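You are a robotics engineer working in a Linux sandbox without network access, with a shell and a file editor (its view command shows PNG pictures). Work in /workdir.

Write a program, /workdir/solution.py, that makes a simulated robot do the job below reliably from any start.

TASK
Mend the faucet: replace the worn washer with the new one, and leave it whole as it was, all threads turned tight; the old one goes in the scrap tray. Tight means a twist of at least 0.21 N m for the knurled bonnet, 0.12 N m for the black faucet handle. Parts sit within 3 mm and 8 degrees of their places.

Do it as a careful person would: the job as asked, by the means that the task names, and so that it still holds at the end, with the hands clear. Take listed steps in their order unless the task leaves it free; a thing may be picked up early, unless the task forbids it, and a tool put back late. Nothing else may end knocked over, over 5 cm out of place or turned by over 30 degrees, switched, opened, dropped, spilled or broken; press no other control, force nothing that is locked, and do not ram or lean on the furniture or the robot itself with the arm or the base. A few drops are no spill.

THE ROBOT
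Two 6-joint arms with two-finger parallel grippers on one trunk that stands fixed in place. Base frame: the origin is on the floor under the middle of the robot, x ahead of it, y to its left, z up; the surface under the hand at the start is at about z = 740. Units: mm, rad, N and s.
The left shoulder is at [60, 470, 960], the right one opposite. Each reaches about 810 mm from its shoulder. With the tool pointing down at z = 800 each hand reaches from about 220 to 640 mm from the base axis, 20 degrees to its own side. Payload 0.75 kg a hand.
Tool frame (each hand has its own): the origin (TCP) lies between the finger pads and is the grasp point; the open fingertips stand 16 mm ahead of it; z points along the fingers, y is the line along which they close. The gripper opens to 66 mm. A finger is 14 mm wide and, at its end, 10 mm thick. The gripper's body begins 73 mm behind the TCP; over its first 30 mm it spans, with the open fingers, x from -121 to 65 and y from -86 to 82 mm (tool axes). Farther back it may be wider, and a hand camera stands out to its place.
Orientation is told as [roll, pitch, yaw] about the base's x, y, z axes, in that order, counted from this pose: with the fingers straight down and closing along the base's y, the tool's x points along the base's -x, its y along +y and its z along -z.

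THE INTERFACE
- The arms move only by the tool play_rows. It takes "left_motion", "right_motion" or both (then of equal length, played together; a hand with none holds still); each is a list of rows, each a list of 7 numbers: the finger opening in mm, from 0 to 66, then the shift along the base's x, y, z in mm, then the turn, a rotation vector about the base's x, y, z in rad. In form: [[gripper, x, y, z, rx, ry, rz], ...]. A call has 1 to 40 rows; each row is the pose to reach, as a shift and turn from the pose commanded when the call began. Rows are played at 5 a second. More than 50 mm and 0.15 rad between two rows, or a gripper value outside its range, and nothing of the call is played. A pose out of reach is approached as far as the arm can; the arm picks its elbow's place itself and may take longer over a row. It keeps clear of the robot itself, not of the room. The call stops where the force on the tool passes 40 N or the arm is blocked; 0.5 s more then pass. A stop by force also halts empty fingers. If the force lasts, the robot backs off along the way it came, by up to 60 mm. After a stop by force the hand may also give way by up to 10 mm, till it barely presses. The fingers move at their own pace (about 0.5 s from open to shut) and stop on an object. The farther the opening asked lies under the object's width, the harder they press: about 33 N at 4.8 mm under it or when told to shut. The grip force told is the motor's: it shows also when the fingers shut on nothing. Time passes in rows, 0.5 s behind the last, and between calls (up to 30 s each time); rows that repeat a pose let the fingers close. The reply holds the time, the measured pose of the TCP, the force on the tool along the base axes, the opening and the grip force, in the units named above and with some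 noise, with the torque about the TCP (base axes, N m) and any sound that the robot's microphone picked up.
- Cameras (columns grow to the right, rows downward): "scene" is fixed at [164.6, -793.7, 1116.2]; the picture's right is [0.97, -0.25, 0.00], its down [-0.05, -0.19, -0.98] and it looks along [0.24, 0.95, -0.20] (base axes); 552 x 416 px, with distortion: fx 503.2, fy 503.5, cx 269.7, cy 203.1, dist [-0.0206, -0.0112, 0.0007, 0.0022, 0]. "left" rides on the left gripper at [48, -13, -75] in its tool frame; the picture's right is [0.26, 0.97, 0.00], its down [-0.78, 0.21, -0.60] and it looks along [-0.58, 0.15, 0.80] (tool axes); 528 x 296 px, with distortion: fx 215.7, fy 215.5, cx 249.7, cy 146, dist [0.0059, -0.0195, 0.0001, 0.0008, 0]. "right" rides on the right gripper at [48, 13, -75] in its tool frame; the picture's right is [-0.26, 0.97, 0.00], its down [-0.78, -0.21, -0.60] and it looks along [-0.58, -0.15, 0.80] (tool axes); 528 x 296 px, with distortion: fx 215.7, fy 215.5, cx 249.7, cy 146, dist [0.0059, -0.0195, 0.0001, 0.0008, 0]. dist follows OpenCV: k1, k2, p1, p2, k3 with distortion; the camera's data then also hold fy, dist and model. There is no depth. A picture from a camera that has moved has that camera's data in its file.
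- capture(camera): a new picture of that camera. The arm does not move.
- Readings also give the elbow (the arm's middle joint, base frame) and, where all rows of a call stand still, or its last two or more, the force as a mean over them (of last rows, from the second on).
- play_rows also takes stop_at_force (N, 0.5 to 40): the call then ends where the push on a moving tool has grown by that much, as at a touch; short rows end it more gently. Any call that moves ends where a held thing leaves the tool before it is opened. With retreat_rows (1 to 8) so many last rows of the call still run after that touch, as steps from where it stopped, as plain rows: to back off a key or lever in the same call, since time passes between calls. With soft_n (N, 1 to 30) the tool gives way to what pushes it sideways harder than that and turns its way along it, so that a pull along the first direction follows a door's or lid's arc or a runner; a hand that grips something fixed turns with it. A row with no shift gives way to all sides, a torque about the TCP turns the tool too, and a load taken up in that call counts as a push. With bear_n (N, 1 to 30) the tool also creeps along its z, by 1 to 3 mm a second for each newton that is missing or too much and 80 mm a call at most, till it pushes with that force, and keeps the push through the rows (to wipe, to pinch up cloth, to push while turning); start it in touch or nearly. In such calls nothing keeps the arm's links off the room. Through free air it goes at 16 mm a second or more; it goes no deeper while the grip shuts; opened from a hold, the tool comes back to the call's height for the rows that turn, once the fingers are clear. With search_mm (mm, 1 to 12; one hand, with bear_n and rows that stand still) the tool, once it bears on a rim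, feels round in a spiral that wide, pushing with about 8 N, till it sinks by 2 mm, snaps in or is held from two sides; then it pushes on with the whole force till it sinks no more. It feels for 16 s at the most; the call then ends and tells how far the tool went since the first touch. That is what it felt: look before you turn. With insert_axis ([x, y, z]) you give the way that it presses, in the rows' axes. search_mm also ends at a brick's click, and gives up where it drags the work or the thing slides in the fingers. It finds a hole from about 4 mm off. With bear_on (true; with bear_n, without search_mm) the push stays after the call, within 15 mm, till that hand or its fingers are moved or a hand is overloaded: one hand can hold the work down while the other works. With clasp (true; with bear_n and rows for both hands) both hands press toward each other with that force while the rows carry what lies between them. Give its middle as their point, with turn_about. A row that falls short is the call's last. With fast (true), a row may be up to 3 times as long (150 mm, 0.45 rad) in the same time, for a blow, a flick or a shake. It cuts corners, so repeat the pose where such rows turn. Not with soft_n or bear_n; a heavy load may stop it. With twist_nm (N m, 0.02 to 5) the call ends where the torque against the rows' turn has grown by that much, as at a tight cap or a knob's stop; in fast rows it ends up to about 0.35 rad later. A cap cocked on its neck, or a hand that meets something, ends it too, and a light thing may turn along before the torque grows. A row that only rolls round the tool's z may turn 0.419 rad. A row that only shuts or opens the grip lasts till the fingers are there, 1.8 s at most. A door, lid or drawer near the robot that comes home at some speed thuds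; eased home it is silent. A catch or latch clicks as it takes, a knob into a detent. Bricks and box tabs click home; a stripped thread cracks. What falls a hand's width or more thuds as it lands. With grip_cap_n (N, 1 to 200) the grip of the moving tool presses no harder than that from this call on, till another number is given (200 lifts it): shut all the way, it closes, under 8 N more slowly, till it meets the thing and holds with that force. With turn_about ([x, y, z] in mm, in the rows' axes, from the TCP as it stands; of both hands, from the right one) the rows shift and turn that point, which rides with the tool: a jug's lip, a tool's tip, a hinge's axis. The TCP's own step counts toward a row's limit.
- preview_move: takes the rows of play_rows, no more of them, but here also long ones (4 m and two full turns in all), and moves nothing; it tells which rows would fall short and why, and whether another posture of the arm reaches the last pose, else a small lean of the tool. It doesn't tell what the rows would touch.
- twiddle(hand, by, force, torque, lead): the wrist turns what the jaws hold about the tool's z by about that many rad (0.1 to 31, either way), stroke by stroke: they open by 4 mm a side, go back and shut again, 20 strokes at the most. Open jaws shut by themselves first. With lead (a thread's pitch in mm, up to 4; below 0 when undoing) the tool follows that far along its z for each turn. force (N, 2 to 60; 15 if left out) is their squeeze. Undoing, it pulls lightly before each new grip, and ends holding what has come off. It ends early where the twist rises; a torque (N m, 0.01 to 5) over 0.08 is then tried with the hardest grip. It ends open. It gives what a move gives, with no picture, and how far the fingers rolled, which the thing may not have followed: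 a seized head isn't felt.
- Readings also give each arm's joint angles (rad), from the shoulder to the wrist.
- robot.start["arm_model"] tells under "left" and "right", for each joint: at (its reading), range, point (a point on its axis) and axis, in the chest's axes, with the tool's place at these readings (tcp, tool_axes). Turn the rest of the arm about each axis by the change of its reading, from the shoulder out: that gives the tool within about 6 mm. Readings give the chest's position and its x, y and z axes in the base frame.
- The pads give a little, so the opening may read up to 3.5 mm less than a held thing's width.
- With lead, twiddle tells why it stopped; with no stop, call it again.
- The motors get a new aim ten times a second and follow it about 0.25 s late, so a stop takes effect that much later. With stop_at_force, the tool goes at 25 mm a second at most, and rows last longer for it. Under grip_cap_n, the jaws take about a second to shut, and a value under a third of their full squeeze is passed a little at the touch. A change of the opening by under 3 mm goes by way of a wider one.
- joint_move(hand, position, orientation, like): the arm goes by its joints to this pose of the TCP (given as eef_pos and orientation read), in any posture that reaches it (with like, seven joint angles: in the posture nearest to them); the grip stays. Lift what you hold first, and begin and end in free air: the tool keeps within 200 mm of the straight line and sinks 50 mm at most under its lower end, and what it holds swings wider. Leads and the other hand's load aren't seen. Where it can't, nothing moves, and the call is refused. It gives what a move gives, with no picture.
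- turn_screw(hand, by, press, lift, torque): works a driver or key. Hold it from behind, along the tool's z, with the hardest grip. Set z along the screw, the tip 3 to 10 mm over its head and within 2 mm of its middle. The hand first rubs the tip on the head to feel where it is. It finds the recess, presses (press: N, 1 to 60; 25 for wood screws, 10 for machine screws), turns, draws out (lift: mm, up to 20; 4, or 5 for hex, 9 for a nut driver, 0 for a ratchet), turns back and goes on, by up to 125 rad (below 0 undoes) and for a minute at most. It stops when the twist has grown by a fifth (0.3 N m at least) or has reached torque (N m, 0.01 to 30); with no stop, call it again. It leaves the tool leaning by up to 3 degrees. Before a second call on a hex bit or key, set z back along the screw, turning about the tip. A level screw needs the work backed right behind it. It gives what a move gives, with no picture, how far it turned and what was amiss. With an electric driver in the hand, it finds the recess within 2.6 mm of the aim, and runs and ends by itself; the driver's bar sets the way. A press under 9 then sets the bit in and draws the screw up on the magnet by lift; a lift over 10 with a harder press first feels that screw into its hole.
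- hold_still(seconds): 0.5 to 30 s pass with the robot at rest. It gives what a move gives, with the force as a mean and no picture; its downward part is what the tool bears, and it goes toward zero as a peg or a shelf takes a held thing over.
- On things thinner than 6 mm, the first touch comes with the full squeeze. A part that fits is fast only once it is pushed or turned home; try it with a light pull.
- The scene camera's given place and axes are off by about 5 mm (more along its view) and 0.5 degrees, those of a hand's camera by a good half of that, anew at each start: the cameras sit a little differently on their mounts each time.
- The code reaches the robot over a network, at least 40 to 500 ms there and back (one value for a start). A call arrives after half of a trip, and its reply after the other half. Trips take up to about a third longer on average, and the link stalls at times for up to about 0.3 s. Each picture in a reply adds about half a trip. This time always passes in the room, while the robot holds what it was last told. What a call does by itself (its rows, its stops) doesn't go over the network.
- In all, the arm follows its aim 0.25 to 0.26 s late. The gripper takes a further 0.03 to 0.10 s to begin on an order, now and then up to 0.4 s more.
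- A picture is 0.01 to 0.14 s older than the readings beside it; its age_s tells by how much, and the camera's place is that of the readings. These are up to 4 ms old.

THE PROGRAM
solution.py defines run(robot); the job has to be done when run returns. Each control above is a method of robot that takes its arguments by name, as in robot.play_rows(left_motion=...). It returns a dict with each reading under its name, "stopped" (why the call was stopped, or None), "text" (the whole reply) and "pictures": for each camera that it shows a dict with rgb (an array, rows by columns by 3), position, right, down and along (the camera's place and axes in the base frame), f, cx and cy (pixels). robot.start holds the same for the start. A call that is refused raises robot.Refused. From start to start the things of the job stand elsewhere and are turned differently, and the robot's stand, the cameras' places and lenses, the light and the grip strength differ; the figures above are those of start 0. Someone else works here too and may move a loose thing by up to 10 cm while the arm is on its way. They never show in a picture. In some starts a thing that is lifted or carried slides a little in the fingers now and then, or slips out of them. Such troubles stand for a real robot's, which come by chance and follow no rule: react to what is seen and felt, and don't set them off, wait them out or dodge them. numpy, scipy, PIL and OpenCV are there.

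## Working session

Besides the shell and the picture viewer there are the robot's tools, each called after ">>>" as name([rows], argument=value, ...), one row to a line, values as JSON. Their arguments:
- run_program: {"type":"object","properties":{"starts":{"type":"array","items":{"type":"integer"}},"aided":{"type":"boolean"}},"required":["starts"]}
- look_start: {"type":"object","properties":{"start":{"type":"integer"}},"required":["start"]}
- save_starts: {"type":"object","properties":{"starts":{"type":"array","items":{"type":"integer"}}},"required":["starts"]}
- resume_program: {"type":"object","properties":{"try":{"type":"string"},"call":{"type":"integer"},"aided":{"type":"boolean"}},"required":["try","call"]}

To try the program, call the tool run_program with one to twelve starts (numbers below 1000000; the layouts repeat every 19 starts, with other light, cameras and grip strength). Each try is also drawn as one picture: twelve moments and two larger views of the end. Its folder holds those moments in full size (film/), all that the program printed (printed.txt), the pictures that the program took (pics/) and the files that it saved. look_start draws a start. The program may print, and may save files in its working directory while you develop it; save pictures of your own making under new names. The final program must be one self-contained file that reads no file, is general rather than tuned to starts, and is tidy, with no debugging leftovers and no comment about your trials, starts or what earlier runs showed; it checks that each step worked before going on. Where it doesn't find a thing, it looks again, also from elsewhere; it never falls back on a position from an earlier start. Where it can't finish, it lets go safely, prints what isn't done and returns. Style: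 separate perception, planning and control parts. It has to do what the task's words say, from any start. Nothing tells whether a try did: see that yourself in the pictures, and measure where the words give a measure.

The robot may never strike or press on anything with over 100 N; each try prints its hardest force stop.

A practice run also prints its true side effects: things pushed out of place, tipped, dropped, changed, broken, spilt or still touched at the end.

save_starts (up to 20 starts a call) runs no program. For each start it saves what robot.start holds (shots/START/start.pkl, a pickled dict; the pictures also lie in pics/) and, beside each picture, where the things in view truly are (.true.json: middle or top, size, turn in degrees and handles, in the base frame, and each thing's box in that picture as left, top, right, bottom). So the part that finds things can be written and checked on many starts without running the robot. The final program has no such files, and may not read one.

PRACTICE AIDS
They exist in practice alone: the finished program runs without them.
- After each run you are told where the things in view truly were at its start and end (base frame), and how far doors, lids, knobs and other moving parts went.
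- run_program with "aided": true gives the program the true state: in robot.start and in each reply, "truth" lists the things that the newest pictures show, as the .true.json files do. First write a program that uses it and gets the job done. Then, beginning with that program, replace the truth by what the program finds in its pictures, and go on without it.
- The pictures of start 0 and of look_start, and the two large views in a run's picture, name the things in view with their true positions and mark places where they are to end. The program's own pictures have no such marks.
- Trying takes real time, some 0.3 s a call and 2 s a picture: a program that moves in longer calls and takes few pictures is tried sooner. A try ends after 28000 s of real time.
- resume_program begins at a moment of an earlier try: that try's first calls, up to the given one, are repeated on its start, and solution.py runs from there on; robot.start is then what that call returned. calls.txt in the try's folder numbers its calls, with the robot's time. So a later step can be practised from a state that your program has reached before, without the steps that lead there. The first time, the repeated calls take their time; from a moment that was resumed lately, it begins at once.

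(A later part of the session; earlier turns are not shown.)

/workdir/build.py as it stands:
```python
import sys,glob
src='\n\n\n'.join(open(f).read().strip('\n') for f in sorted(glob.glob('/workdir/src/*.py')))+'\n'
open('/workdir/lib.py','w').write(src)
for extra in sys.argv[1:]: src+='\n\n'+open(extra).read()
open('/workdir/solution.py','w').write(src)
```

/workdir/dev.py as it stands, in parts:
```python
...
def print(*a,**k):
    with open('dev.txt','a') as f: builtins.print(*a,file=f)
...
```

>>> run_program(starts=[300,301,302,303,304,305,306,307,308,309,310,311])

```text
start 300: the program ran to its end; ended at 833 s after 348 calls; force stops 0; side effects: none; picture: runs/033_start300/film.png
truly, at the start (base frame, mm): new washer middle [409.0, -55.0, 756.0], turned -60.0 degrees; knurled bonnet middle [500.0, -110.0, 854.0], turned -90.0 degrees; black faucet handle middle [500.0, -110.0, 917.0], turned -90.0 degrees; scrap top [501.0, -249.0, 744.0], turned -6.0 degrees; mini keg middle [500.0, 550.0, 843.0], turned -90.0 degrees; teal tap handle middle [360.0, 380.0, 767.0], turned 90.0 degrees; keg lid middle [470.0, 370.0, 749.0], turned 90.0 degrees; black beer tap middle [574.0, 370.0, 772.0], turned -90.0 degrees; yellow pressure knob middle [360.0, 295.0, 747.0], turned 90.0 degrees; blue relief valve middle [470.0, 280.0, 754.0], turned 90.0 degrees; washer block middle [409.0, -55.0, 749.0], turned -60.0 degrees; valve rest middle [470.0, 280.0, 745.0], turned -90.0 degrees; scrap tray middle [501.0, -249.0, 751.0], turned -6.0 degrees; grey gas regulator middle [585.0, 285.0, 772.0], turned -90.0 degrees
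truly, at the end (base frame, mm): new washer middle [500.0, -110.0, 856.0], turned -26.0 degrees; knurled bonnet middle [500.0, -110.0, 854.0], turned -95.0 degrees; black faucet handle middle [500.0, -110.0, 917.0], turned -68.0 degrees; worn washer middle [502.0, -248.0, 748.0], turned 142.0 degrees; scrap top [501.0, -249.0, 744.0], turned -6.0 degrees; teal tap handle middle [360.0, 380.0, 767.0], turned 90.0 degrees; yellow pressure knob middle [360.0, 295.0, 747.0], turned 90.0 degrees; keg lid middle [470.0, 370.0, 749.0], turned 90.0 degrees; blue relief valve middle [470.0, 280.0, 754.0], turned 90.0 degrees; valve rest middle [470.0, 280.0, 745.0], turned -90.0 degrees; mini keg middle [500.0, 550.0, 843.0], turned -90.0 degrees; scrap tray middle [501.0, -249.0, 751.0], turned -6.0 degrees
The faucet is mended.

start 301: the program ran to its end; ended at 1032 s after 403 calls; force stops 0; side effects: none; picture: runs/033_start301/film.png
truly, at the start (base frame, mm): new washer middle [356.0, 172.0, 756.0], turned -96.0 degrees; knurled bonnet middle [400.0, -10.0, 854.0], turned -90.0 degrees; black faucet handle middle [400.0, -10.0, 917.0], turned -90.0 degrees; scrap top [346.0, -37.0, 747.0], turned 17.0 degrees; scrap tray middle [345.0, -37.0, 754.0], turned 17.0 degrees; washer block middle [356.0, 172.0, 749.0], turned -96.0 degrees; blue relief valve middle [370.0, 380.0, 754.0], turned 90.0 degrees
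truly, at the end (base frame, mm): new washer middle [400.0, -9.0, 856.0], turned 31.0 degrees; knurled bonnet middle [400.0, -10.0, 854.0], turned -142.0 degrees; black faucet handle middle [400.0, -10.0, 917.0], turned -91.0 degrees; worn washer middle [345.0, -33.0, 751.0], turned -64.0 degrees; scrap top [346.0, -37.0, 747.0], turned 17.0 degrees; teal tap handle middle [260.0, 480.0, 767.0], turned 90.0 degrees; yellow pressure knob middle [260.0, 395.0, 747.0], turned 90.0 degrees; blue relief valve middle [370.0, 380.0, 754.0], turned 90.0 degrees; valve rest middle [370.0, 380.0, 745.0], turned -90.0 degrees; keg lid middle [370.0, 470.0, 749.0], turned 90.0 degrees; grey gas regulator middle [485.0, 385.0, 772.0], turned -90.0 degrees; washer block middle [357.0, 173.0, 749.0], turned -96.0 degrees; mini keg middle [400.0, 650.0, 843.0], turned -90.0 degrees
The faucet is mended.

start 302: the program ran to its end; ended at 912 s after 371 calls; force stops 0; side effects: none; picture: runs/033_start302/film.png
truly, at the start (base frame, mm): new washer middle [353.0, 33.0, 756.0], turned -51.0 degrees; knurled bonnet middle [400.0, -60.0, 854.0], turned -90.0 degrees; black faucet handle middle [400.0, -60.0, 917.0], turned -90.0 degrees; scrap top [407.0, -130.0, 748.0], turned -168.0 degrees; washer block middle [353.0, 33.0, 749.0], turned -51.0 degrees; scrap tray middle [407.0, -130.0, 755.0], turned -168.0 degrees; blue relief valve middle [370.0, 330.0, 754.0], turned 90.0 degrees; yellow pressure knob middle [260.0, 345.0, 747.0], turned 90.0 degrees; valve rest middle [370.0, 330.0, 745.0], turned -90.0 degrees
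truly, at the end (base frame, mm): new washer middle [400.0, -60.0, 856.0], turned -106.0 degrees; knurled bonnet middle [400.0, -60.0, 854.0], turned -88.0 degrees; black faucet handle middle [400.0, -60.0, 917.0], turned -89.0 degrees; worn washer middle [406.0, -130.0, 752.0], turned 126.0 degrees; scrap top [407.0, -130.0, 748.0], turned -168.0 degrees; teal tap handle middle [260.0, 430.0, 767.0], turned 90.0 degrees; yellow pressure knob middle [260.0, 345.0, 747.0], turned 90.0 degrees; blue relief valve middle [370.0, 330.0, 754.0], turned 90.0 degrees; keg lid middle [370.0, 420.0, 749.0], turned 90.0 degrees; valve rest middle [370.0, 330.0, 745.0], turned -90.0 degrees; mini keg middle [400.0, 600.0, 843.0], turned -90.0 degrees; grey gas regulator middle [485.0, 335.0, 772.0], turned -90.0 degrees; black beer tap middle [474.0, 420.0, 772.0], turned -90.0 degrees; scrap tray middle [407.0, -130.0, 755.0], turned -168.0 degrees
The faucet is mended.

start 303: the program ran to its end; ended at 959 s after 359 calls; force stops 0; side effects: none; picture: runs/033_start303/film.png
truly, at the start (base frame, mm): new washer middle [413.0, 45.0, 756.0], turned -53.0 degrees; knurled bonnet middle [500.0, -110.0, 854.0], turned -90.0 degrees; black faucet handle middle [500.0, -110.0, 917.0], turned -90.0 degrees; scrap top [456.0, -198.0, 744.0], turned 134.0 degrees; washer block middle [413.0, 45.0, 749.0], turned -53.0 degrees; scrap tray middle [456.0, -198.0, 751.0], turned 134.0 degrees; yellow pressure knob middle [360.0, 295.0, 747.0], turned 90.0 degrees
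truly, at the end (base frame, mm): new washer middle [500.0, -110.0, 856.0], turned -69.0 degrees; knurled bonnet middle [500.0, -110.0, 854.0], turned -98.0 degrees; black faucet handle middle [500.0, -110.0, 917.0], turned -157.0 degrees; worn washer middle [459.0, -197.0, 748.0], turned 102.0 degrees; scrap top [456.0, -198.0, 744.0], turned 134.0 degrees; teal tap handle middle [360.0, 380.0, 767.0], turned 90.0 degrees; yellow pressure knob middle [360.0, 295.0, 747.0], turned 90.0 degrees; keg lid middle [470.0, 370.0, 749.0], turned 90.0 degrees; blue relief valve middle [470.0, 280.0, 754.0], turned 90.0 degrees; valve rest middle [470.0, 280.0, 745.0], turned -90.0 degrees; mini keg middle [500.0, 550.0, 843.0], turned -90.0 degrees; scrap tray middle [456.0, -198.0, 751.0], turned 134.0 degrees
The faucet is mended.

start 304: the program ran to its end; ended at 1072 s after 408 calls; force stops 0; side effects: none; picture: runs/033_start304/film.png
truly, at the start (base frame, mm): new washer middle [317.0, 173.0, 756.0], turned -67.0 degrees; knurled bonnet middle [400.0, -10.0, 854.0], turned -90.0 degrees; black faucet handle middle [400.0, -10.0, 917.0], turned -90.0 degrees; scrap top [375.0, -119.0, 744.0], turned -60.0 degrees; scrap tray middle [375.0, -119.0, 751.0], turned -60.0 degrees; washer block middle [317.0, 173.0, 749.0], turned -67.0 degrees
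truly, at the end (base frame, mm): new washer middle [401.0, -10.0, 856.0], turned 79.0 degrees; knurled bonnet middle [400.0, -10.0, 854.0], turned -178.0 degrees; black faucet handle middle [400.0, -10.0, 917.0], turned -150.0 degrees; worn washer middle [375.0, -121.0, 748.0], turned -141.0 degrees; scrap top [375.0, -119.0, 744.0], turned -60.0 degrees; teal tap handle middle [260.0, 480.0, 767.0], turned 90.0 degrees; yellow pressure knob middle [260.0, 395.0, 747.0], turned 90.0 degrees; grey gas regulator middle [485.0, 385.0, 772.0], turned -90.0 degrees; washer block middle [318.0, 173.0, 749.0], turned -67.0 degrees; scrap tray middle [375.0, -119.0, 751.0], turned -60.0 degrees
Trouble: the bonnet is not as it was seen.
The faucet is mended.

start 305: the program ran to its end; ended at 851 s after 356 calls; force stops 0; side effects: none; picture: runs/033_start305/film.png
truly, at the start (base frame, mm): new washer middle [358.0, 221.0, 756.0], turned -102.0 degrees; knurled bonnet middle [400.0, 40.0, 854.0], turned -90.0 degrees; black faucet handle middle [400.0, 40.0, 917.0], turned -90.0 degrees; scrap top [335.0, 91.0, 744.0], turned -91.0 degrees; blue relief valve middle [370.0, 430.0, 754.0], turned 90.0 degrees; grey gas regulator middle [485.0, 435.0, 772.0], turned -90.0 degrees; valve rest middle [370.0, 430.0, 745.0], turned -90.0 degrees; washer block middle [358.0, 221.0, 749.0], turned -102.0 degrees; scrap tray middle [335.0, 91.0, 751.0], turned -91.0 degrees; black beer tap middle [474.0, 520.0, 772.0], turned -90.0 degrees; yellow pressure knob middle [260.0, 445.0, 747.0], turned 90.0 degrees; keg lid middle [370.0, 520.0, 749.0], turned 90.0 degrees; teal tap handle middle [260.0, 530.0, 767.0], turned 90.0 degrees
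truly, at the end (base frame, mm): knurled bonnet middle [400.0, 40.0, 854.0], turned -108.0 degrees; black faucet handle middle [400.0, 40.0, 917.0], turned -70.0 degrees; worn washer middle [334.0, 91.0, 748.0], turned -115.0 degrees; scrap top [335.0, 91.0, 744.0], turned -91.0 degrees; washer block middle [361.0, 219.0, 749.0], turned -102.0 degrees
The faucet is mended.

start 306: the program ran to its end; ended at 900 s after 356 calls; force stops 0; side effects: none; picture: runs/033_start306/film.png
truly, at the start (base frame, mm): new washer middle [392.0, 129.0, 756.0], turned -70.0 degrees; knurled bonnet middle [400.0, -60.0, 854.0], turned -90.0 degrees; black faucet handle middle [400.0, -60.0, 917.0], turned -90.0 degrees; scrap top [421.0, -227.0, 744.0], turned -86.0 degrees; washer block middle [392.0, 129.0, 749.0], turned -70.0 degrees; scrap tray middle [421.0, -227.0, 751.0], turned -86.0 degrees; blue relief valve middle [370.0, 330.0, 754.0], turned 90.0 degrees; yellow pressure knob middle [260.0, 345.0, 747.0], turned 90.0 degrees; valve rest middle [370.0, 330.0, 745.0], turned -90.0 degrees
truly, at the end (base frame, mm): new washer middle [400.0, -60.0, 856.0], turned -108.0 degrees; knurled bonnet middle [400.0, -60.0, 854.0], turned -86.0 degrees; black faucet handle middle [400.0, -60.0, 917.0], turned -65.0 degrees; worn washer middle [423.0, -226.0, 748.0], turned 31.0 degrees; scrap top [421.0, -227.0, 744.0], turned -86.0 degrees; teal tap handle middle [260.0, 430.0, 767.0], turned 90.0 degrees; yellow pressure knob middle [260.0, 345.0, 747.0], turned 90.0 degrees; blue relief valve middle [370.0, 330.0, 754.0], turned 90.0 degrees; keg lid middle [370.0, 420.0, 749.0], turned 90.0 degrees; valve rest middle [370.0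, 330.0, 745.0], turned -90.0 degrees; mini keg middle [400.0, 600.0, 843.0], turned -90.0 degrees; grey gas regulator middle [485.0, 335.0, 772.0], turned -90.0 degrees; black beer tap middle [474.0, 420.0, 772.0], turned -90.0 degrees; scrap tray middle [421.0, -227.0, 751.0], turned -86.0 degrees; washer block middle [391.0, 130.0, 749.0], turned -70.0 degrees
The faucet is mended.

start 307: the program ran to its end; ended at 944 s after 353 calls; force stops 0; side effects: none; picture: runs/033_start307/film.png
truly, at the start (base frame, mm): new washer middle [528.0, 21.0, 756.0], turned -98.0 degrees; knurled bonnet middle [500.0, -160.0, 854.0], turned -90.0 degrees; black faucet handle middle [500.0, -160.0, 917.0], turned -90.0 degrees; scrap top [498.0, -288.0, 744.0], turned -120.0 degrees; yellow pressure knob middle [360.0, 245.0, 747.0], turned 90.0 degrees; washer block middle [528.0, 21.0, 749.0], turned -98.0 degrees; blue relief valve middle [470.0, 230.0, 754.0], turned 90.0 degrees; valve rest middle [470.0, 230.0, 745.0], turned -90.0 degrees; teal tap handle middle [360.0, 330.0, 767.0], turned 90.0 degrees
truly, at the end (base frame, mm): new washer middle [500.0, -160.0, 856.0], turned -110.0 degrees; scrap top [498.0, -288.0, 744.0], turned -120.0 degrees; teal tap handle middle [360.0, 330.0, 767.0], turned 90.0 degrees; yellow pressure knob middle [360.0, 245.0, 747.0], turned 90.0 degrees; mini keg middle [500.0, 500.0, 843.0], turned -90.0 degrees; keg lid middle [470.0, 320.0, 749.0], turned 90.0 degrees; blue relief valve middle [470.0, 230.0, 754.0], turned 90.0 degrees; scrap tray middle [498.0, -288.0, 751.0], turned -120.0 degrees; valve rest middle [470.0, 230.0, 745.0], turned -90.0 degrees
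The faucet is mended.

start 308: the program ran to its end; ended at 905 s after 355 calls; force stops 0; side effects: none; picture: runs/033_start308/film.png
truly, at the start (base frame, mm): new washer middle [418.0, 58.0, 756.0], turned -68.0 degrees; knurled bonnet middle [450.0, -110.0, 854.0], turned -90.0 degrees; black faucet handle middle [450.0, -110.0, 917.0], turned -90.0 degrees; scrap top [391.0, -97.0, 747.0], turned -150.0 degrees; washer block middle [418.0, 58.0, 749.0], turned -68.0 degrees; scrap tray middle [391.0, -97.0, 754.0], turned -150.0 degrees; yellow pressure knob middle [310.0, 295.0, 747.0], turned 90.0 degrees; blue relief valve middle [420.0, 280.0, 754.0], turned 90.0 degrees; valve rest middle [420.0, 280.0, 745.0], turned -90.0 degrees
truly, at the end (base frame, mm): new washer middle [450.0, -110.0, 856.0], turned -75.0 degrees; knurled bonnet middle [450.0, -110.0, 854.0], turned -11.0 degrees; black faucet handle middle [450.0, -110.0, 917.0], turned -84.0 degrees; worn washer middle [393.0, -101.0, 751.0], turned 5.0 degrees; scrap top [391.0, -97.0, 747.0], turned -150.0 degrees; teal tap handle middle [310.0, 380.0, 767.0], turned 90.0 degrees; yellow pressure knob middle [310.0, 295.0, 747.0], turned 90.0 degrees; keg lid middle [420.0, 370.0, 749.0], turned 90.0 degrees; blue relief valve middle [420.0, 280.0, 754.0], turned 90.0 degrees; valve rest middle [420.0, 280.0, 745.0], turned -90.0 degrees; mini keg middle [450.0, 550.0, 843.0], turned -90.0 degrees; black beer tap middle [524.0, 370.0, 772.0], turned -90.0 degrees; grey gas regulator middle [535.0, 285.0, 772.0], turned -90.0 degrees
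The faucet is mended.

start 309: the program ran to its end; ended at 1029 s after 350 calls; force stops 0; side effects: none; picture: runs/033_start309/film.png
truly, at the start (base frame, mm): new washer middle [330.0, -78.0, 756.0], turned -109.0 degrees; knurled bonnet middle [400.0, -110.0, 854.0], turned -90.0 degrees; black faucet handle middle [400.0, -110.0, 917.0], turned -90.0 degrees; scrap top [433.0, -303.0, 744.0], turned -61.0 degrees; mini keg middle [400.0, 550.0, 843.0], turned -90.0 degrees; teal tap handle middle [260.0, 380.0, 767.0], turned 90.0 degrees; keg lid middle [370.0, 370.0, 749.0], turned 90.0 degrees; black beer tap middle [474.0, 370.0, 772.0], turned -90.0 degrees; yellow pressure knob middle [260.0, 295.0, 747.0], turned 90.0 degrees; washer block middle [330.0, -78.0, 749.0], turned -109.0 degrees; blue relief valve middle [370.0, 280.0, 754.0], turned 90.0 degrees; scrap tray middle [433.0, -303.0, 751.0], turned -61.0 degrees; valve rest middle [370.0, 280.0, 745.0], turned -90.0 degrees
truly, at the end (base frame, mm): new washer middle [400.0, -110.0, 856.0], turned -177.0 degrees; knurled bonnet middle [400.0, -110.0, 854.0], turned -87.0 degrees; black faucet handle middle [400.0, -110.0, 917.0], turned -88.0 degrees; teal tap handle middle [260.0, 380.0, 767.0], turned 90.0 degrees; yellow pressure knob middle [260.0, 295.0, 747.0], turned 90.0 degrees; keg lid middle [370.0, 370.0, 749.0], turned 90.0 degrees; blue relief valve middle [370.0, 280.0, 754.0], turned 90.0 degrees; mini keg middle [400.0, 550.0, 843.0], turned -90.0 degrees; valve rest middle [370.0, 280.0, 745.0], turned -90.0 degrees; scrap tray middle [433.0, -303.0, 751.0], turned -61.0 degrees; black beer tap middle [474.0, 370.0, 772.0], turned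 -90.0 degrees; grey gas regulator middle [485.0, 285.0, 772.0], turned -90.0 degrees
The faucet is mended.

start 310: the program ran to its end; ended at 850 s after 362 calls; force stops 0; side effects: none; picture: runs/033_start310/film.png
truly, at the start (base frame, mm): new washer middle [455.0, 77.0, 756.0], turned -70.0 degrees; knurled bonnet middle [500.0, -110.0, 854.0], turned -90.0 degrees; black faucet handle middle [500.0, -110.0, 917.0], turned -90.0 degrees; scrap top [394.0, -103.0, 744.0], turned 90.0 degrees; washer block middle [455.0, 77.0, 749.0], turned -70.0 degrees; yellow pressure knob middle [360.0, 295.0, 747.0], turned 90.0 degrees; scrap tray middle [394.0, -103.0, 751.0], turned 90.0 degrees; blue relief valve middle [470.0, 280.0, 754.0], turned 90.0 degrees; teal tap handle middle [360.0, 380.0, 767.0], turned 90.0 degrees
truly, at the end (base frame, mm): new washer middle [501.0, -110.0, 856.0], turned -78.0 degrees; knurled bonnet middle [500.0, -110.0, 854.0], turned -106.0 degrees; black faucet handle middle [500.0, -110.0, 917.0], turned -89.0 degrees; worn washer middle [393.0, -104.0, 748.0], turned -82.0 degrees; scrap top [394.0, -103.0, 744.0], turned 90.0 degrees; teal tap handle middle [360.0, 380.0, 767.0], turned 90.0 degrees; yellow pressure knob middle [360.0, 295.0, 747.0], turned 90.0 degrees; keg lid middle [470.0, 370.0, 749.0], turned 90.0 degrees; blue relief valve middle [470.0, 280.0, 754.0], turned 90.0 degrees; valve rest middle [470.0, 280.0, 745.0], turned -90.0 degrees; mini keg middle [500.0, 550.0, 843.0], turned -90.0 degrees
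Trouble: the fingers have missed the new washer.
The faucet is mended.

start 311: the program ran to its end; ended at 1030 s after 376 calls; force stops 0; side effects: none; picture: runs/033_start311/film.png
truly, at the start (base frame, mm): new washer middle [380.0, 80.0, 756.0], turned -124.0 degrees; knurled bonnet middle [400.0, -60.0, 854.0], turned -90.0 degrees; black faucet handle middle [400.0, -60.0, 917.0], turned -90.0 degrees; scrap top [442.0, -252.0, 744.0], turned -103.0 degrees; washer block middle [380.0, 80.0, 749.0], turned -124.0 degrees; scrap tray middle [442.0, -252.0, 751.0], turned -103.0 degrees; blue relief valve middle [370.0, 330.0, 754.0], turned 90.0 degrees; yellow pressure knob middle [260.0, 345.0, 747.0], turned 90.0 degrees
truly, at the end (base frame, mm): new washer middle [400.0, -59.0, 856.0], turned -167.0 degrees; knurled bonnet middle [400.0, -60.0, 854.0], turned 85.0 degrees; black faucet handle middle [400.0, -60.0, 917.0], turned -66.0 degrees; worn washer middle [440.0, -252.0, 748.0], turned 26.0 degrees; scrap top [442.0, -252.0, 744.0], turned -103.0 degrees; teal tap handle middle [260.0, 430.0, 767.0], turned 90.0 degrees; yellow pressure knob middle [260.0, 345.0, 747.0], turned 90.0 degrees; blue relief valve middle [370.0, 330.0, 754.0], turned 90.0 degrees; keg lid middle [370.0, 420.0, 749.0], turned 90.0 degrees; valve rest middle [370.0, 330.0, 745.0], turned -90.0 degrees; grey gas regulator middle [485.0, 335.0, 772.0], turned -90.0 degrees; mini keg middle [400.0, 600.0, 843.0], turned -90.0 degrees; black beer tap middle [474.0, 420.0, 772.0], turned -90.0 degrees; scrap tray middle [442.0, -252.0, 751.0], turned -103.0 degrees
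The faucet is mended.
```

View /workdir/runs/033_start307/film.png

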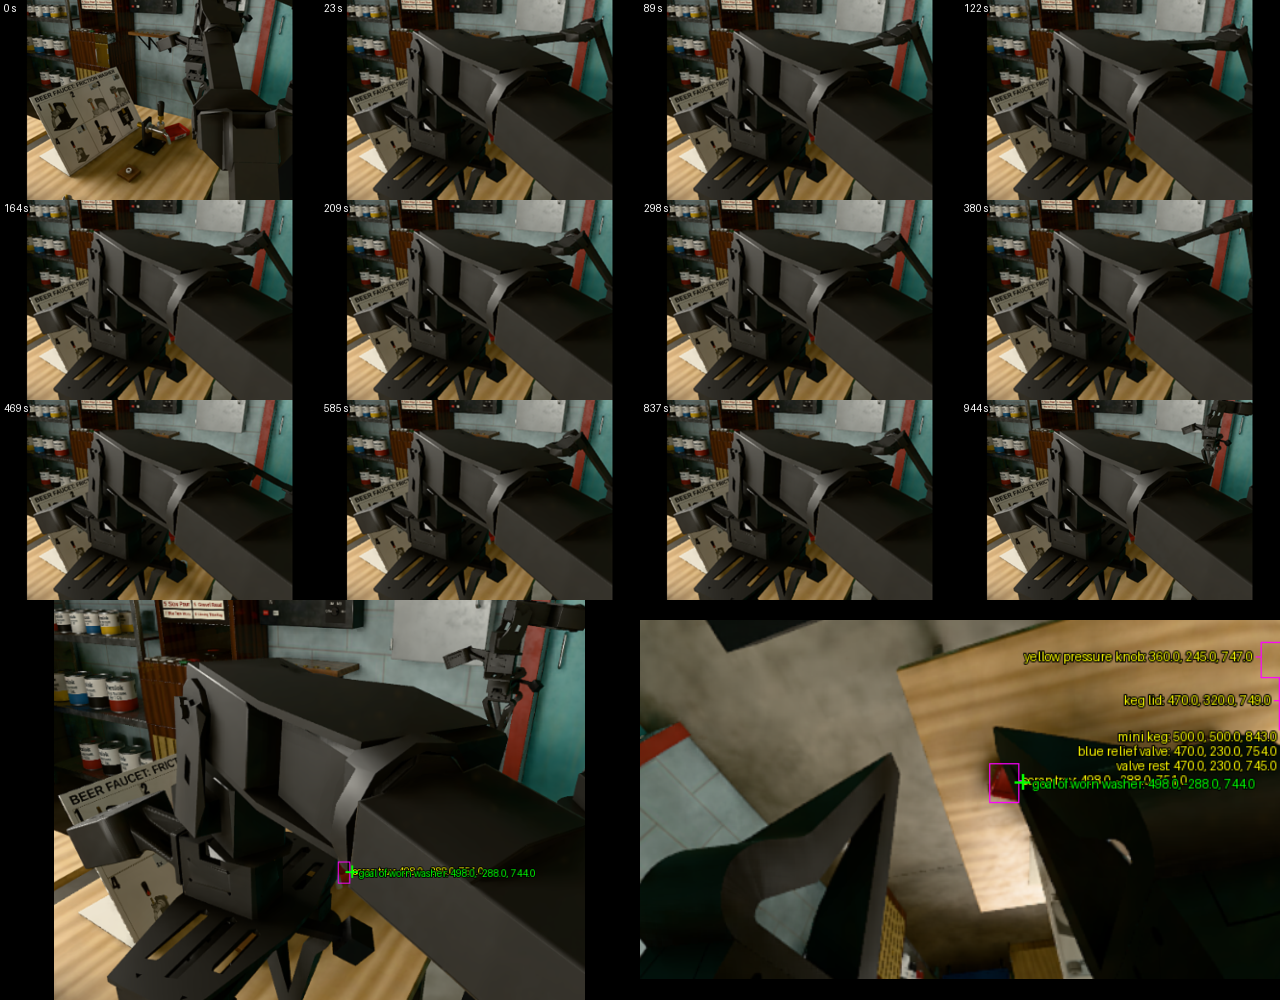

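```bash
cd /workdir && cat pp.py; for s in 305 307 309; do echo $s; ls runs/033_start$s/pics | grep png | tail -22 | tr '\n' ' '; echo; grep -c . runs/033_start$s/calls.txt; done; tail -30 runs/033_start307/calls.txt | cut -c1-200
```

```text
import sys,glob,cv2,numpy as np
# pp.py RUNDIR cols scale x0,y0,x1,y1 n n n : sheet of a plain run's pictures
d=sys.argv[1]; cols=int(sys.argv[2]); sc=float(sys.argv[3]); c=eval(sys.argv[4]); ims=[]
for n in sys.argv[5:]:
    f=glob.glob('runs/%s/pics/%03d_*.png'%(d,int(n)))[0]
    im=cv2.imread(f)[c[1]:c[3],c[0]:c[2]]; im=(255*(im/255.)**.75).astype(np.uint8)
    im=cv2.resize(im,None,fx=sc,fy=sc,interpolation=cv2.INTER_CUBIC); cv2.putText(im,n,(3,14),0,.5,(0,255,255)); ims.append(im)
while len(ims)%cols: ims.append(np.zeros_like(ims[0]))
cv2.imwrite('v/m.png',np.vstack([np.hstack(ims[i:i+cols]) for i in range(0,len(ims),cols)]))
305
159_left.png 170_left.png 174_left.png 182_left.png 184_left.png 188_left.png 201_left.png 203_left.png 206_left.png 233_left.png 235_left.png 238_left.png 246_left.png 248_left.png 251_left.png 318_left.png 320_left.png 323_left.png 332_left.png 334_left.png 338_left.png 401_left.png 
356
307
164_right.png 176_right.png 179_right.png 188_right.png 190_right.png 194_right.png 207_right.png 209_right.png 213_right.png 238_right.png 240_right.png 243_right.png 252_right.png 254_right.png 259_right.png 320_right.png 322_right.png 325_right.png 333_right.png 336_right.png 340_right.png 399_right.png 
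353
309
171_right.png 173_right.png 176_right.png 185_right.png 187_right.png 191_right.png 202_right.png 205_right.png 208_right.png 235_right.png 237_right.png 240_right.png 249_right.png 251_right.png 254_right.png 321_right.png 323_right.png 326_right.png 333_right.png 336_right.png 340_right.png 394_right.png 
350
324 867.2 s play_rows
325 868.8 s play_rows
326 870.5 s play_rows
327 872.0 s play_rows
328 873.4 s play_rows
329 887.9 s play_rows
330 888.9 s joint_move
331 890.4 s play_rows
332 894.2 s play_rows
333 895.8 s play_rows
334 897.2 s play_rows
335 898.6 s play_rows
336 906.1 s play_rows
337 907.2 s joint_move
338 908.6 s play_rows
339 910.6 s play_rows
340 912.3 s play_rows
341 913.9 s play_rows
342 915.5 s play_rows
343 917.2 s play_rows
344 918.6 s play_rows
345 920.0 s play_rows
346 925.5 s play_rows
347 926.5 s joint_move
348 928.0 s play_rows
349 930.2 s play_rows
350 932.7 s play_rows
351 937.4 s play_rows
352 937.7 s capture
353 943.4 s play_rows
```

```bash
cd /workdir && cat > t90.py <<'E'
import sys,glob,cv2,numpy as np,os
ims=[]
for a in sys.argv[1:]:
    d,ns=a.split(':'); fs=sorted(f for f in glob.glob('runs/%s/pics/*.png'%d))
    for n in ns.split(','):
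        f=fs[int(n)] if n.startswith('-') else glob.glob('runs/%s/pics/%03d_*.png'%(d,int(n)))[0]
        im=cv2.imread(f); im=(255*(im/255.)**.75).astype(np.uint8)[0:260,110:410]
        im=cv2.resize(im,None,fx=1.4,fy=1.4,interpolation=cv2.INTER_CUBIC); cv2.putText(im,d[4:]+' '+os.path.basename(f),(3,14),0,.5,(0,255,255)); ims.append(im)
while len(ims)%4: ims.append(np.zeros_like(ims[0]))
cv2.imwrite('v/m.png',np.vstack([np.hstack(ims[i:i+4]) for i in range(0,len(ims),4)]))
E
python t90.py 033_start305:182,238,323,401 033_start307:188,243,325,399 033_start309:185,240,326,394
```

```text
(no output)
```

View /workdir/v/m.png

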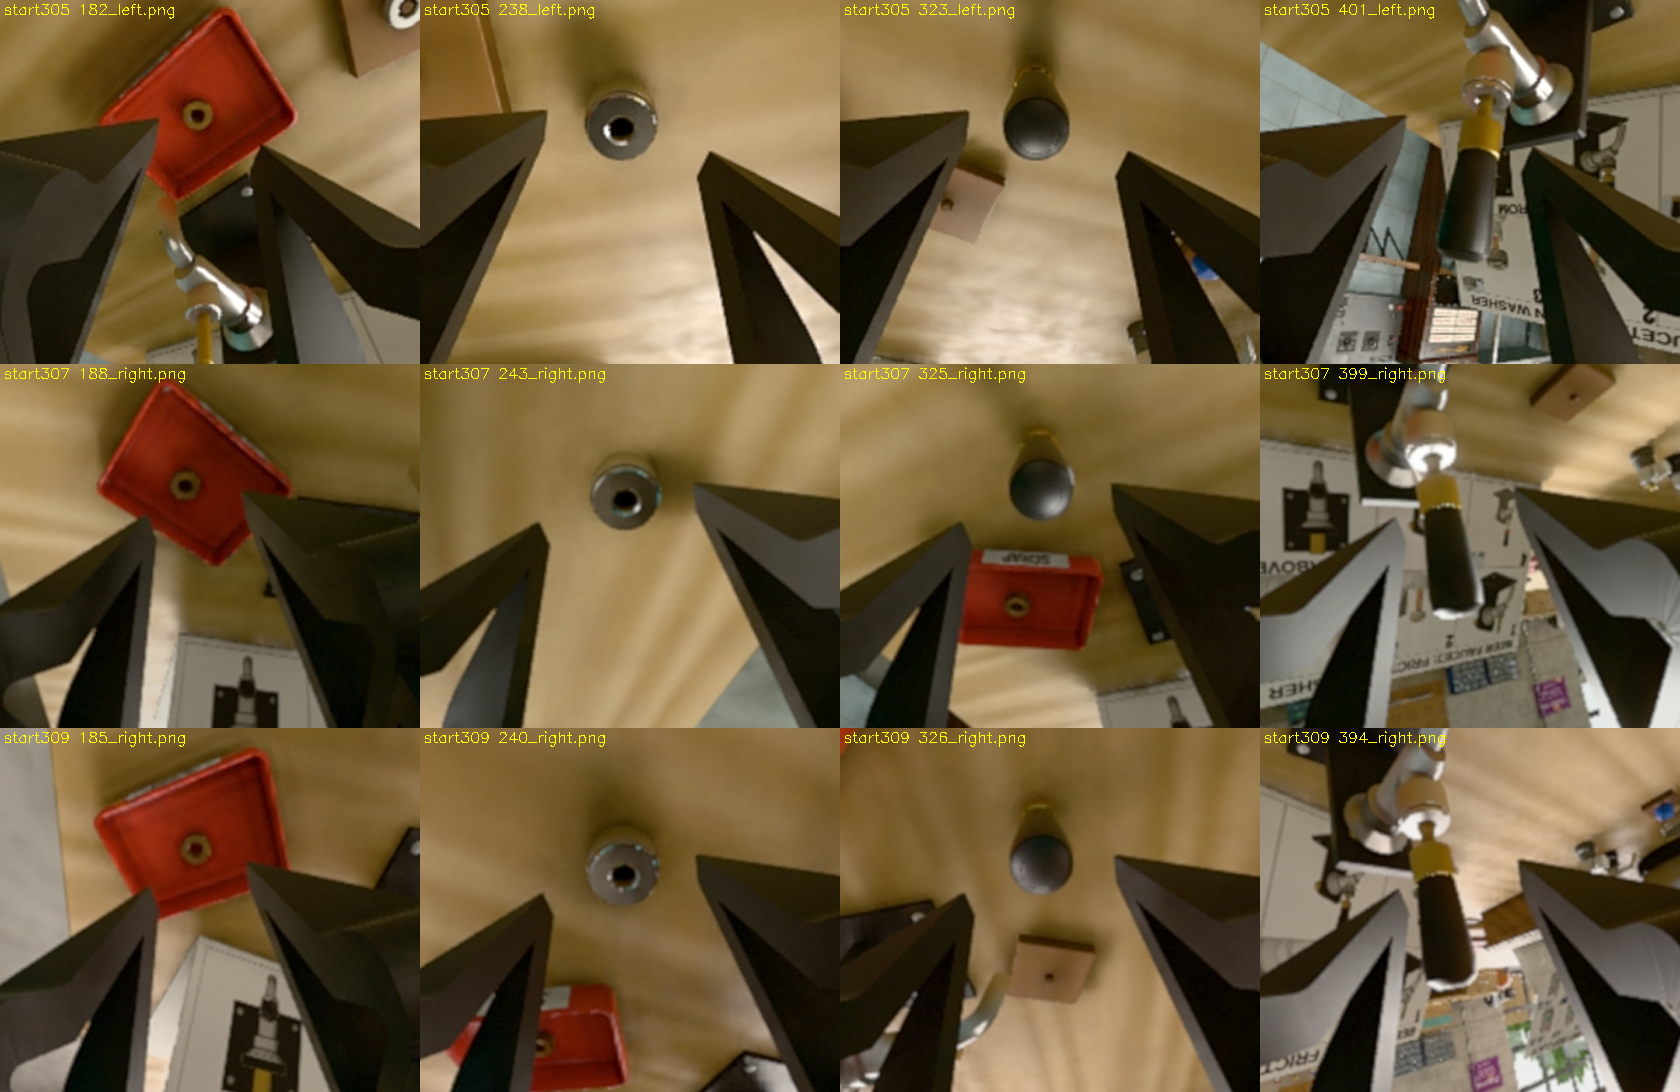

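```bash
cd /workdir && for s in 304 310; do ls runs/033_start$s/pics | grep png | tail -32 | tr '\n' ' '; echo; done
```

```text
186_right.png 189_right.png 193_left.png 195_left.png 199_left.png 201_left.png 203_left.png 206_left.png 209_left.png 222_left.png 224_left.png 226_left.png 240_right.png 245_right.png 255_right.png 257_right.png 260_right.png 288_right.png 291_right.png 294_right.png 298_right.png 301_right.png 309_right.png 311_right.png 315_right.png 379_right.png 381_right.png 385_right.png 393_right.png 395_right.png 399_right.png 456_right.png 
045_right.png 048_right.png 080_right.png 085_right.png 099_right.png 131_right.png 135_right.png 147_right.png 157_right.png 161_right.png 171_right.png 173_right.png 176_right.png 194_right.png 197_right.png 209_right.png 211_right.png 217_right.png 249_right.png 252_right.png 254_right.png 257_right.png 265_right.png 267_right.png 271_right.png 336_right.png 338_right.png 341_right.png 349_right.png 351_right.png 355_right.png 409_right.png 
```

```bash
cd /workdir && ls runs/033_start310/pics | grep png | head -16 | tr '\n' ' '; python t90.py 033_start305:233 033_start304:291,294,298,301 033_start310:173,176,194,197,209,211,249
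```

```text
000_left.png 000_right.png 000_scene.png 003_scene.png 008_right.png 011_right.png 015_right.png 018_right.png 021_right.png 024_right.png 027_right.png 030_right.png 033_right.png 036_right.png 039_right.png 042_right.png 
```

View /workdir/v/m.png

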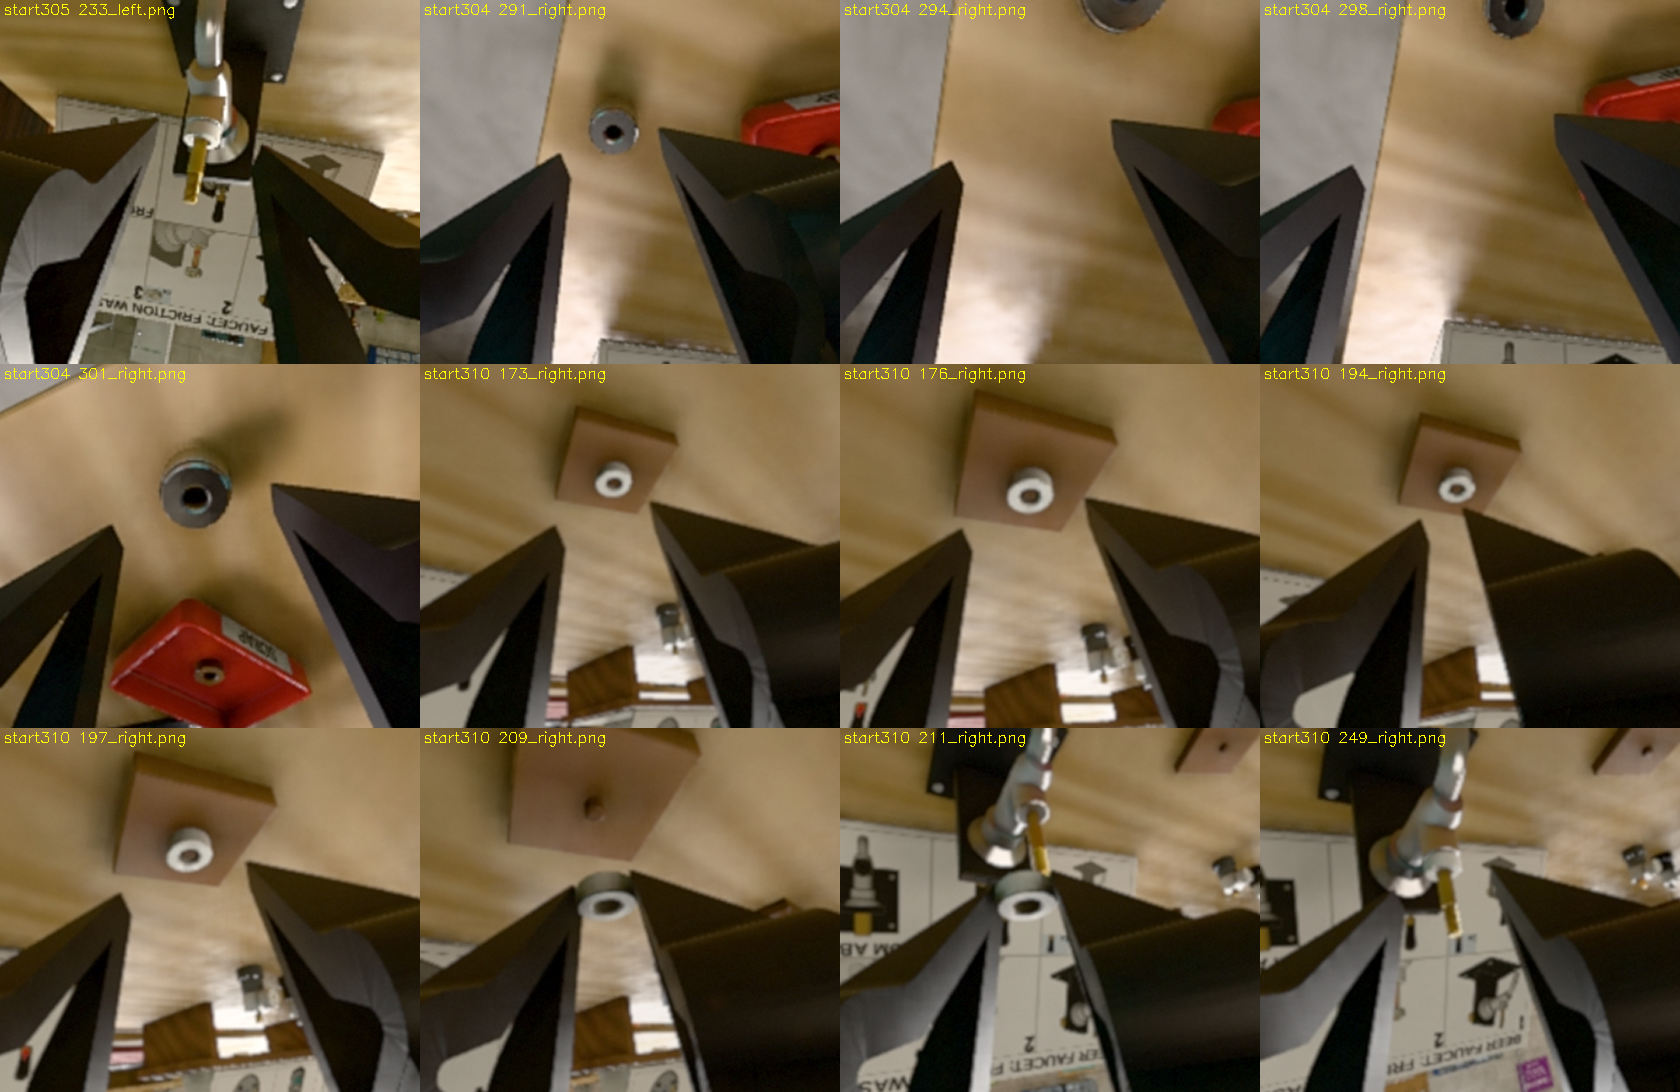

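```bash
cd /workdir && grep -n capture runs/033_start310/calls.txt | sed -n 20,34p | tr '\n' ';'; echo; awk '$1>=140 && $1<=185' runs/033_start310/calls.txt | tr '\n' ';'; grep -n -E "STEM_SLACK|PICK_SLACK" src/*.py | head -3; grep -n -B2 -A22 "^class Part" src/25_parts.py | head -70; grep -n -E "^(NEW_WASHER|WORN_WASHER|BONNET|HANDLE) ?=" -A2 src/25_parts.py; grep -n -A22 "^def grasp_pose" src/60_planning.py
```

```text
107:107 287.5 s capture;118:118 305.6 s capture;127:127 325.1 s capture;130:130 332.6 s capture;139:139 346.9 s capture;141:141 352.9 s capture;144:144 359.0 s capture;160:160 385.7 s capture;163:163 391.5 s capture;174:174 411.1 s capture;176:176 423.1 s capture;181:181 430.8 s capture;212:212 475.2 s capture;214:214 479.6 s capture;216:216 484.0 s capture;
140 352.8 s play_rows;141 352.9 s capture;142 356.6 s play_rows;143 359.0 s play_rows;144 359.0 s capture;145 363.1 s play_rows;146 364.4 s play_rows;147 365.8 s play_rows;148 367.1 s play_rows;149 368.5 s play_rows;150 369.8 s play_rows;151 371.2 s play_rows;152 372.5 s play_rows;153 373.9 s play_rows;154 377.8 s play_rows;155 378.9 s play_rows;156 379.6 s joint_move;157 380.8 s play_rows;158 382.6 s play_rows;159 385.6 s play_rows;160 385.7 s capture;161 389.5 s play_rows;162 391.4 s play_rows;163 391.5 s capture;164 395.8 s play_rows;165 397.1 s play_rows;166 398.6 s play_rows;167 400.0 s play_rows;168 401.3 s play_rows;169 402.7 s play_rows;170 404.0 s play_rows;171 407.8 s play_rows;172 408.7 s play_rows;173 411.1 s play_rows;174 411.1 s capture;175 423.1 s play_rows;176 423.1 s capture;177 425.6 s play_rows;178 427.0 s play_rows;179 429.1 s play_rows;180 430.7 s play_rows;181 430.8 s capture;182 433.3 s play_rows;183 434.7 s play_rows;184 436.0 s play_rows;185 437.4 s play_rows;src/60_planning.py:5:PICK_SLACK,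 STEM_SLACK = 24.0, 14.0  # how much wider than a part the fingers open on the table, and on the faucet
src/60_planning.py:186:    return cheapest(arm, options, room.gauge(part.width + PICK_SLACK, without=[part], low=True))
src/60_planning.py:201:    return cheapest(arm, options, room.gauge(part.width + PICK_SLACK, without=[part], low=True))[1]
90-
91-@dataclass(eq=False)
92:class Part(Kind):
93-    """A part of the faucet. Its frame has its origin on its axis, where the fingers pinch it."""
94-
95-    foot: float  # how far its foot is under its origin
96-    seat: float  # the height of its foot on the faucet
97-    grip: float  # the height of the TCP over its foot
98-    width: float  # the opening that the fingers read on it
99-    steady: float = 0.6  # the tilt from which it still falls back onto its foot
100-    hollow: float = 0.0  # how far the stem goes into it before meeting its narrow hole
101-    thread: float = 0.0  # how far it rises as it is screwed off
102-    twist: float = 0.0  # the torque with which it is tightened
103-
104-    @property
105-    def height(self):
106-        return self.foot + max(solid.surface[:, 2].max(initial=0) for solid in self.solids)
107-
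108-    @property
109-    def seated(self):
110-        return Pose((self.seat + self.foot) * Z)
111-
112-
113-def turned_round(count, period, rest=Pose()):
114-    return [upright((0, 0, 0), period * k / count) @ rest for k in range(count)]
135:HANDLE = Part("handle", handle_solids(), brightness, BLACK, HANDLE_GUISES,
136-              foot=68, seat=140, grip=35, width=26.4, steady=0.12, thread=4.7, twist=0.36)
137:BONNET = Part("bonnet", bonnet_solids(), dullness, STEEL, BONNET_GUISES,
138-              foot=9.75, seat=104, grip=17, width=28.3, hollow=14, thread=3.8, twist=0.42)
139:WORN_WASHER = Part("worn washer", washer_solids(9.9), brightness, BROWN, [WORN_GUISE],
140-                   foot=4, seat=112, grip=17, width=18.5)
141:NEW_WASHER = Part("new washer", washer_solids(10.17), greyness, WHITE, [NEW_GUISE],
142-                  foot=4, seat=112, grip=16.5, width=18.5)
143-WHOLE_FAUCET = STAND + bonnet_solids(BONNET.seated.p[2]) + handle_solids(HANDLE.seated.p[2])
120:def grasp_pose(part, body, yaw, lean):
121-    """Where the tool grips a part on the table, with the fingertips no lower than the part."""
122-    tool = tool_pose(body.pose.p, yaw, lean)
123-    deepest = (body.pose.p[2] - body.bottom - 6 * abs(np.sin(lean))) / np.cos(lean) - FINGERTIP
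124-    return tool.shifted(min(part.foot - part.grip, deepest) * tool.R[:, 2])
125-
126-
127-def hover_pose(part, grasp):
128-    """The pose behind a grasp from which the part is in plain sight, with the fingers clear over it."""
129-    return grasp.shifted(-max(40, part.height - part.grip + FINGERTIP + 20) * grasp.R[:, 2])
130-
131-
132-def holding_pose(load, place, yaw, tilt=0.0):
133-    """The tool's pose at which its load has its origin at place, and is upright but for this tilt."""
134-    axes = tool_pose(place, yaw).R
135-    axis = axes @ load.pose.R[:, 2]
136-    axes = turn(unit(np.cross(axis, Z)) * (np.arccos(np.clip(axis[2], -1, 1)) - tilt)) @ axes
137-    return Pose(place - axes @ load.pose.p, axes)
138-
139-
140-def setting_pose(load, place, yaw, tilt):
141-    """The tool's pose at which its load is at place, with it or the fingertips touching the table."""
142-    pose = holding_pose(load, place, yaw, tilt)
```

```bash
cd /workdir && cat > solution.py <<'E'
def run(robot):
    s = robot.start
    print({k: s[k] for k in s if k.startswith('right_') and 'elbow' not in k})
    robot.capture(camera='right')
    r = robot.play_rows(right_motion=[[0,0,0,0,0,0,0]]*2, grip_cap_n=200)
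    print(r['stopped'], {k: r[k] for k in r if k.startswith('right_') and 'elbow' not in k})
    robot.capture(camera='right')
E
```

```text
(no output)
```

>>> resume_program(try="033_start310", call=154)

```text
start 310: the program ran to its end; ended at 375 s after 3 calls; force stops 0; side effects: bf washer is still touched; picture: runs/034_start310/film.png
truly, at the start (base frame, mm): new washer middle [455.0, 77.0, 756.0], turned -70.0 degrees; knurled bonnet middle [500.0, -110.0, 854.0], turned -90.0 degrees; black faucet handle middle [500.0, -110.0, 917.0], turned -90.0 degrees; scrap top [394.0, -103.0, 744.0], turned 90.0 degrees; washer block middle [455.0, 77.0, 749.0], turned -70.0 degrees; yellow pressure knob middle [360.0, 295.0, 747.0], turned 90.0 degrees; scrap tray middle [394.0, -103.0, 751.0], turned 90.0 degrees; blue relief valve middle [470.0, 280.0, 754.0], turned 90.0 degrees; teal tap handle middle [360.0, 380.0, 767.0], turned 90.0 degrees
truly, at the end (base frame, mm): new washer middle [455.0, 78.0, 756.0], turned -69.0 degrees; knurled bonnet middle [347.0, -239.0, 750.0], turned -71.0 degrees; black faucet handle middle [458.0, -238.0, 777.0], turned -102.0 degrees; worn washer middle [393.0, -104.0, 748.0], turned -82.0 degrees; scrap top [394.0, -103.0, 744.0], turned 90.0 degrees; washer block middle [456.0, 78.0, 749.0], turned -70.0 degrees; scrap tray middle [394.0, -103.0, 751.0], turned 90.0 degrees; blue relief valve middle [470.0, 280.0, 754.0], turned 90.0 degrees; valve rest middle [470.0, 280.0, 745.0], turned -90.0 degrees; yellow pressure knob middle [360.0, 295.0, 747.0], turned 90.0 degrees; grey gas regulator middle [585.0, 285.0, 772.0], turned -90.0 degrees; leaflet middle [738.0, -68.0,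 873.0], turned -84.0 degrees; teal tap handle middle [360.0, 380.0, 767.0], turned 90.0 degrees; black beer tap middle [574.0, 370.0, 772.0], turned -90.0 degrees; mini keg middle [500.0, 550.0, 843.0], turned -90.0 degrees
{'right_eef_pos': [451.8, 74.4, 773.7], 'right_orientation': [0.016, -0.419, 0.927], 'right_wrist_force': [5.3, 7.4, -0.5], 'right_mean force': [3.28, 4.14, -0.12], 'right_torque': [-0.16, 0.23, -0.02], 'right_gripper_width': 19.7, 'right_finger_force': 8.0, 'right_joint angles': [0.944, 1.15, 0.0, 0.661, 0.01, 0.911, 0.009]}
None {'right_eef_pos': [451.5, 74.0, 773.6], 'right_orientation': [0.016, -0.417, 0.929], 'right_wrist_force': [-8.0, -11.5, -0.2], 'right_mean force': [-4.33, -6.43, 0.13], 'right_torque': [0.33, -0.09, -0.02], 'right_gripper_width': 19.1, 'right_finger_force': 33.2, 'right_joint angles': [0.944, 1.15, 0.0, 0.661, 0.012, 0.913, 0.007]}
```

```bash
cd /workdir && python build.py && md5sum solution.py; ls runs | tail -2; ls runs/$(ls runs | tail -1)/pics
```

```text
3278fbec8bbd9a0f2fed8e8acb299daa  solution.py
033_start311
034_start310
188_right.json
188_right.png
190_right.json
190_right.png
```

```bash
cd /workdir && python t90.py 034_start310:188,190 && ls runs/034_start310/film runs/033_start310/film
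```

```text
runs/033_start310/film:
00_0s.png
01_20s.png
02_82s.png
03_106s.png
04_146s.png
05_210s.png
06_261s.png
07_366s.png
08_454s.png
09_564s.png
10_800s.png
11_850s.png

runs/034_start310/film:
00_0s.png
01_27s.png
02_63s.png
03_88s.png
04_106s.png
05_134s.png
06_162s.png
07_193s.png
08_231s.png
09_273s.png
10_325s.png
11_375s.png
```

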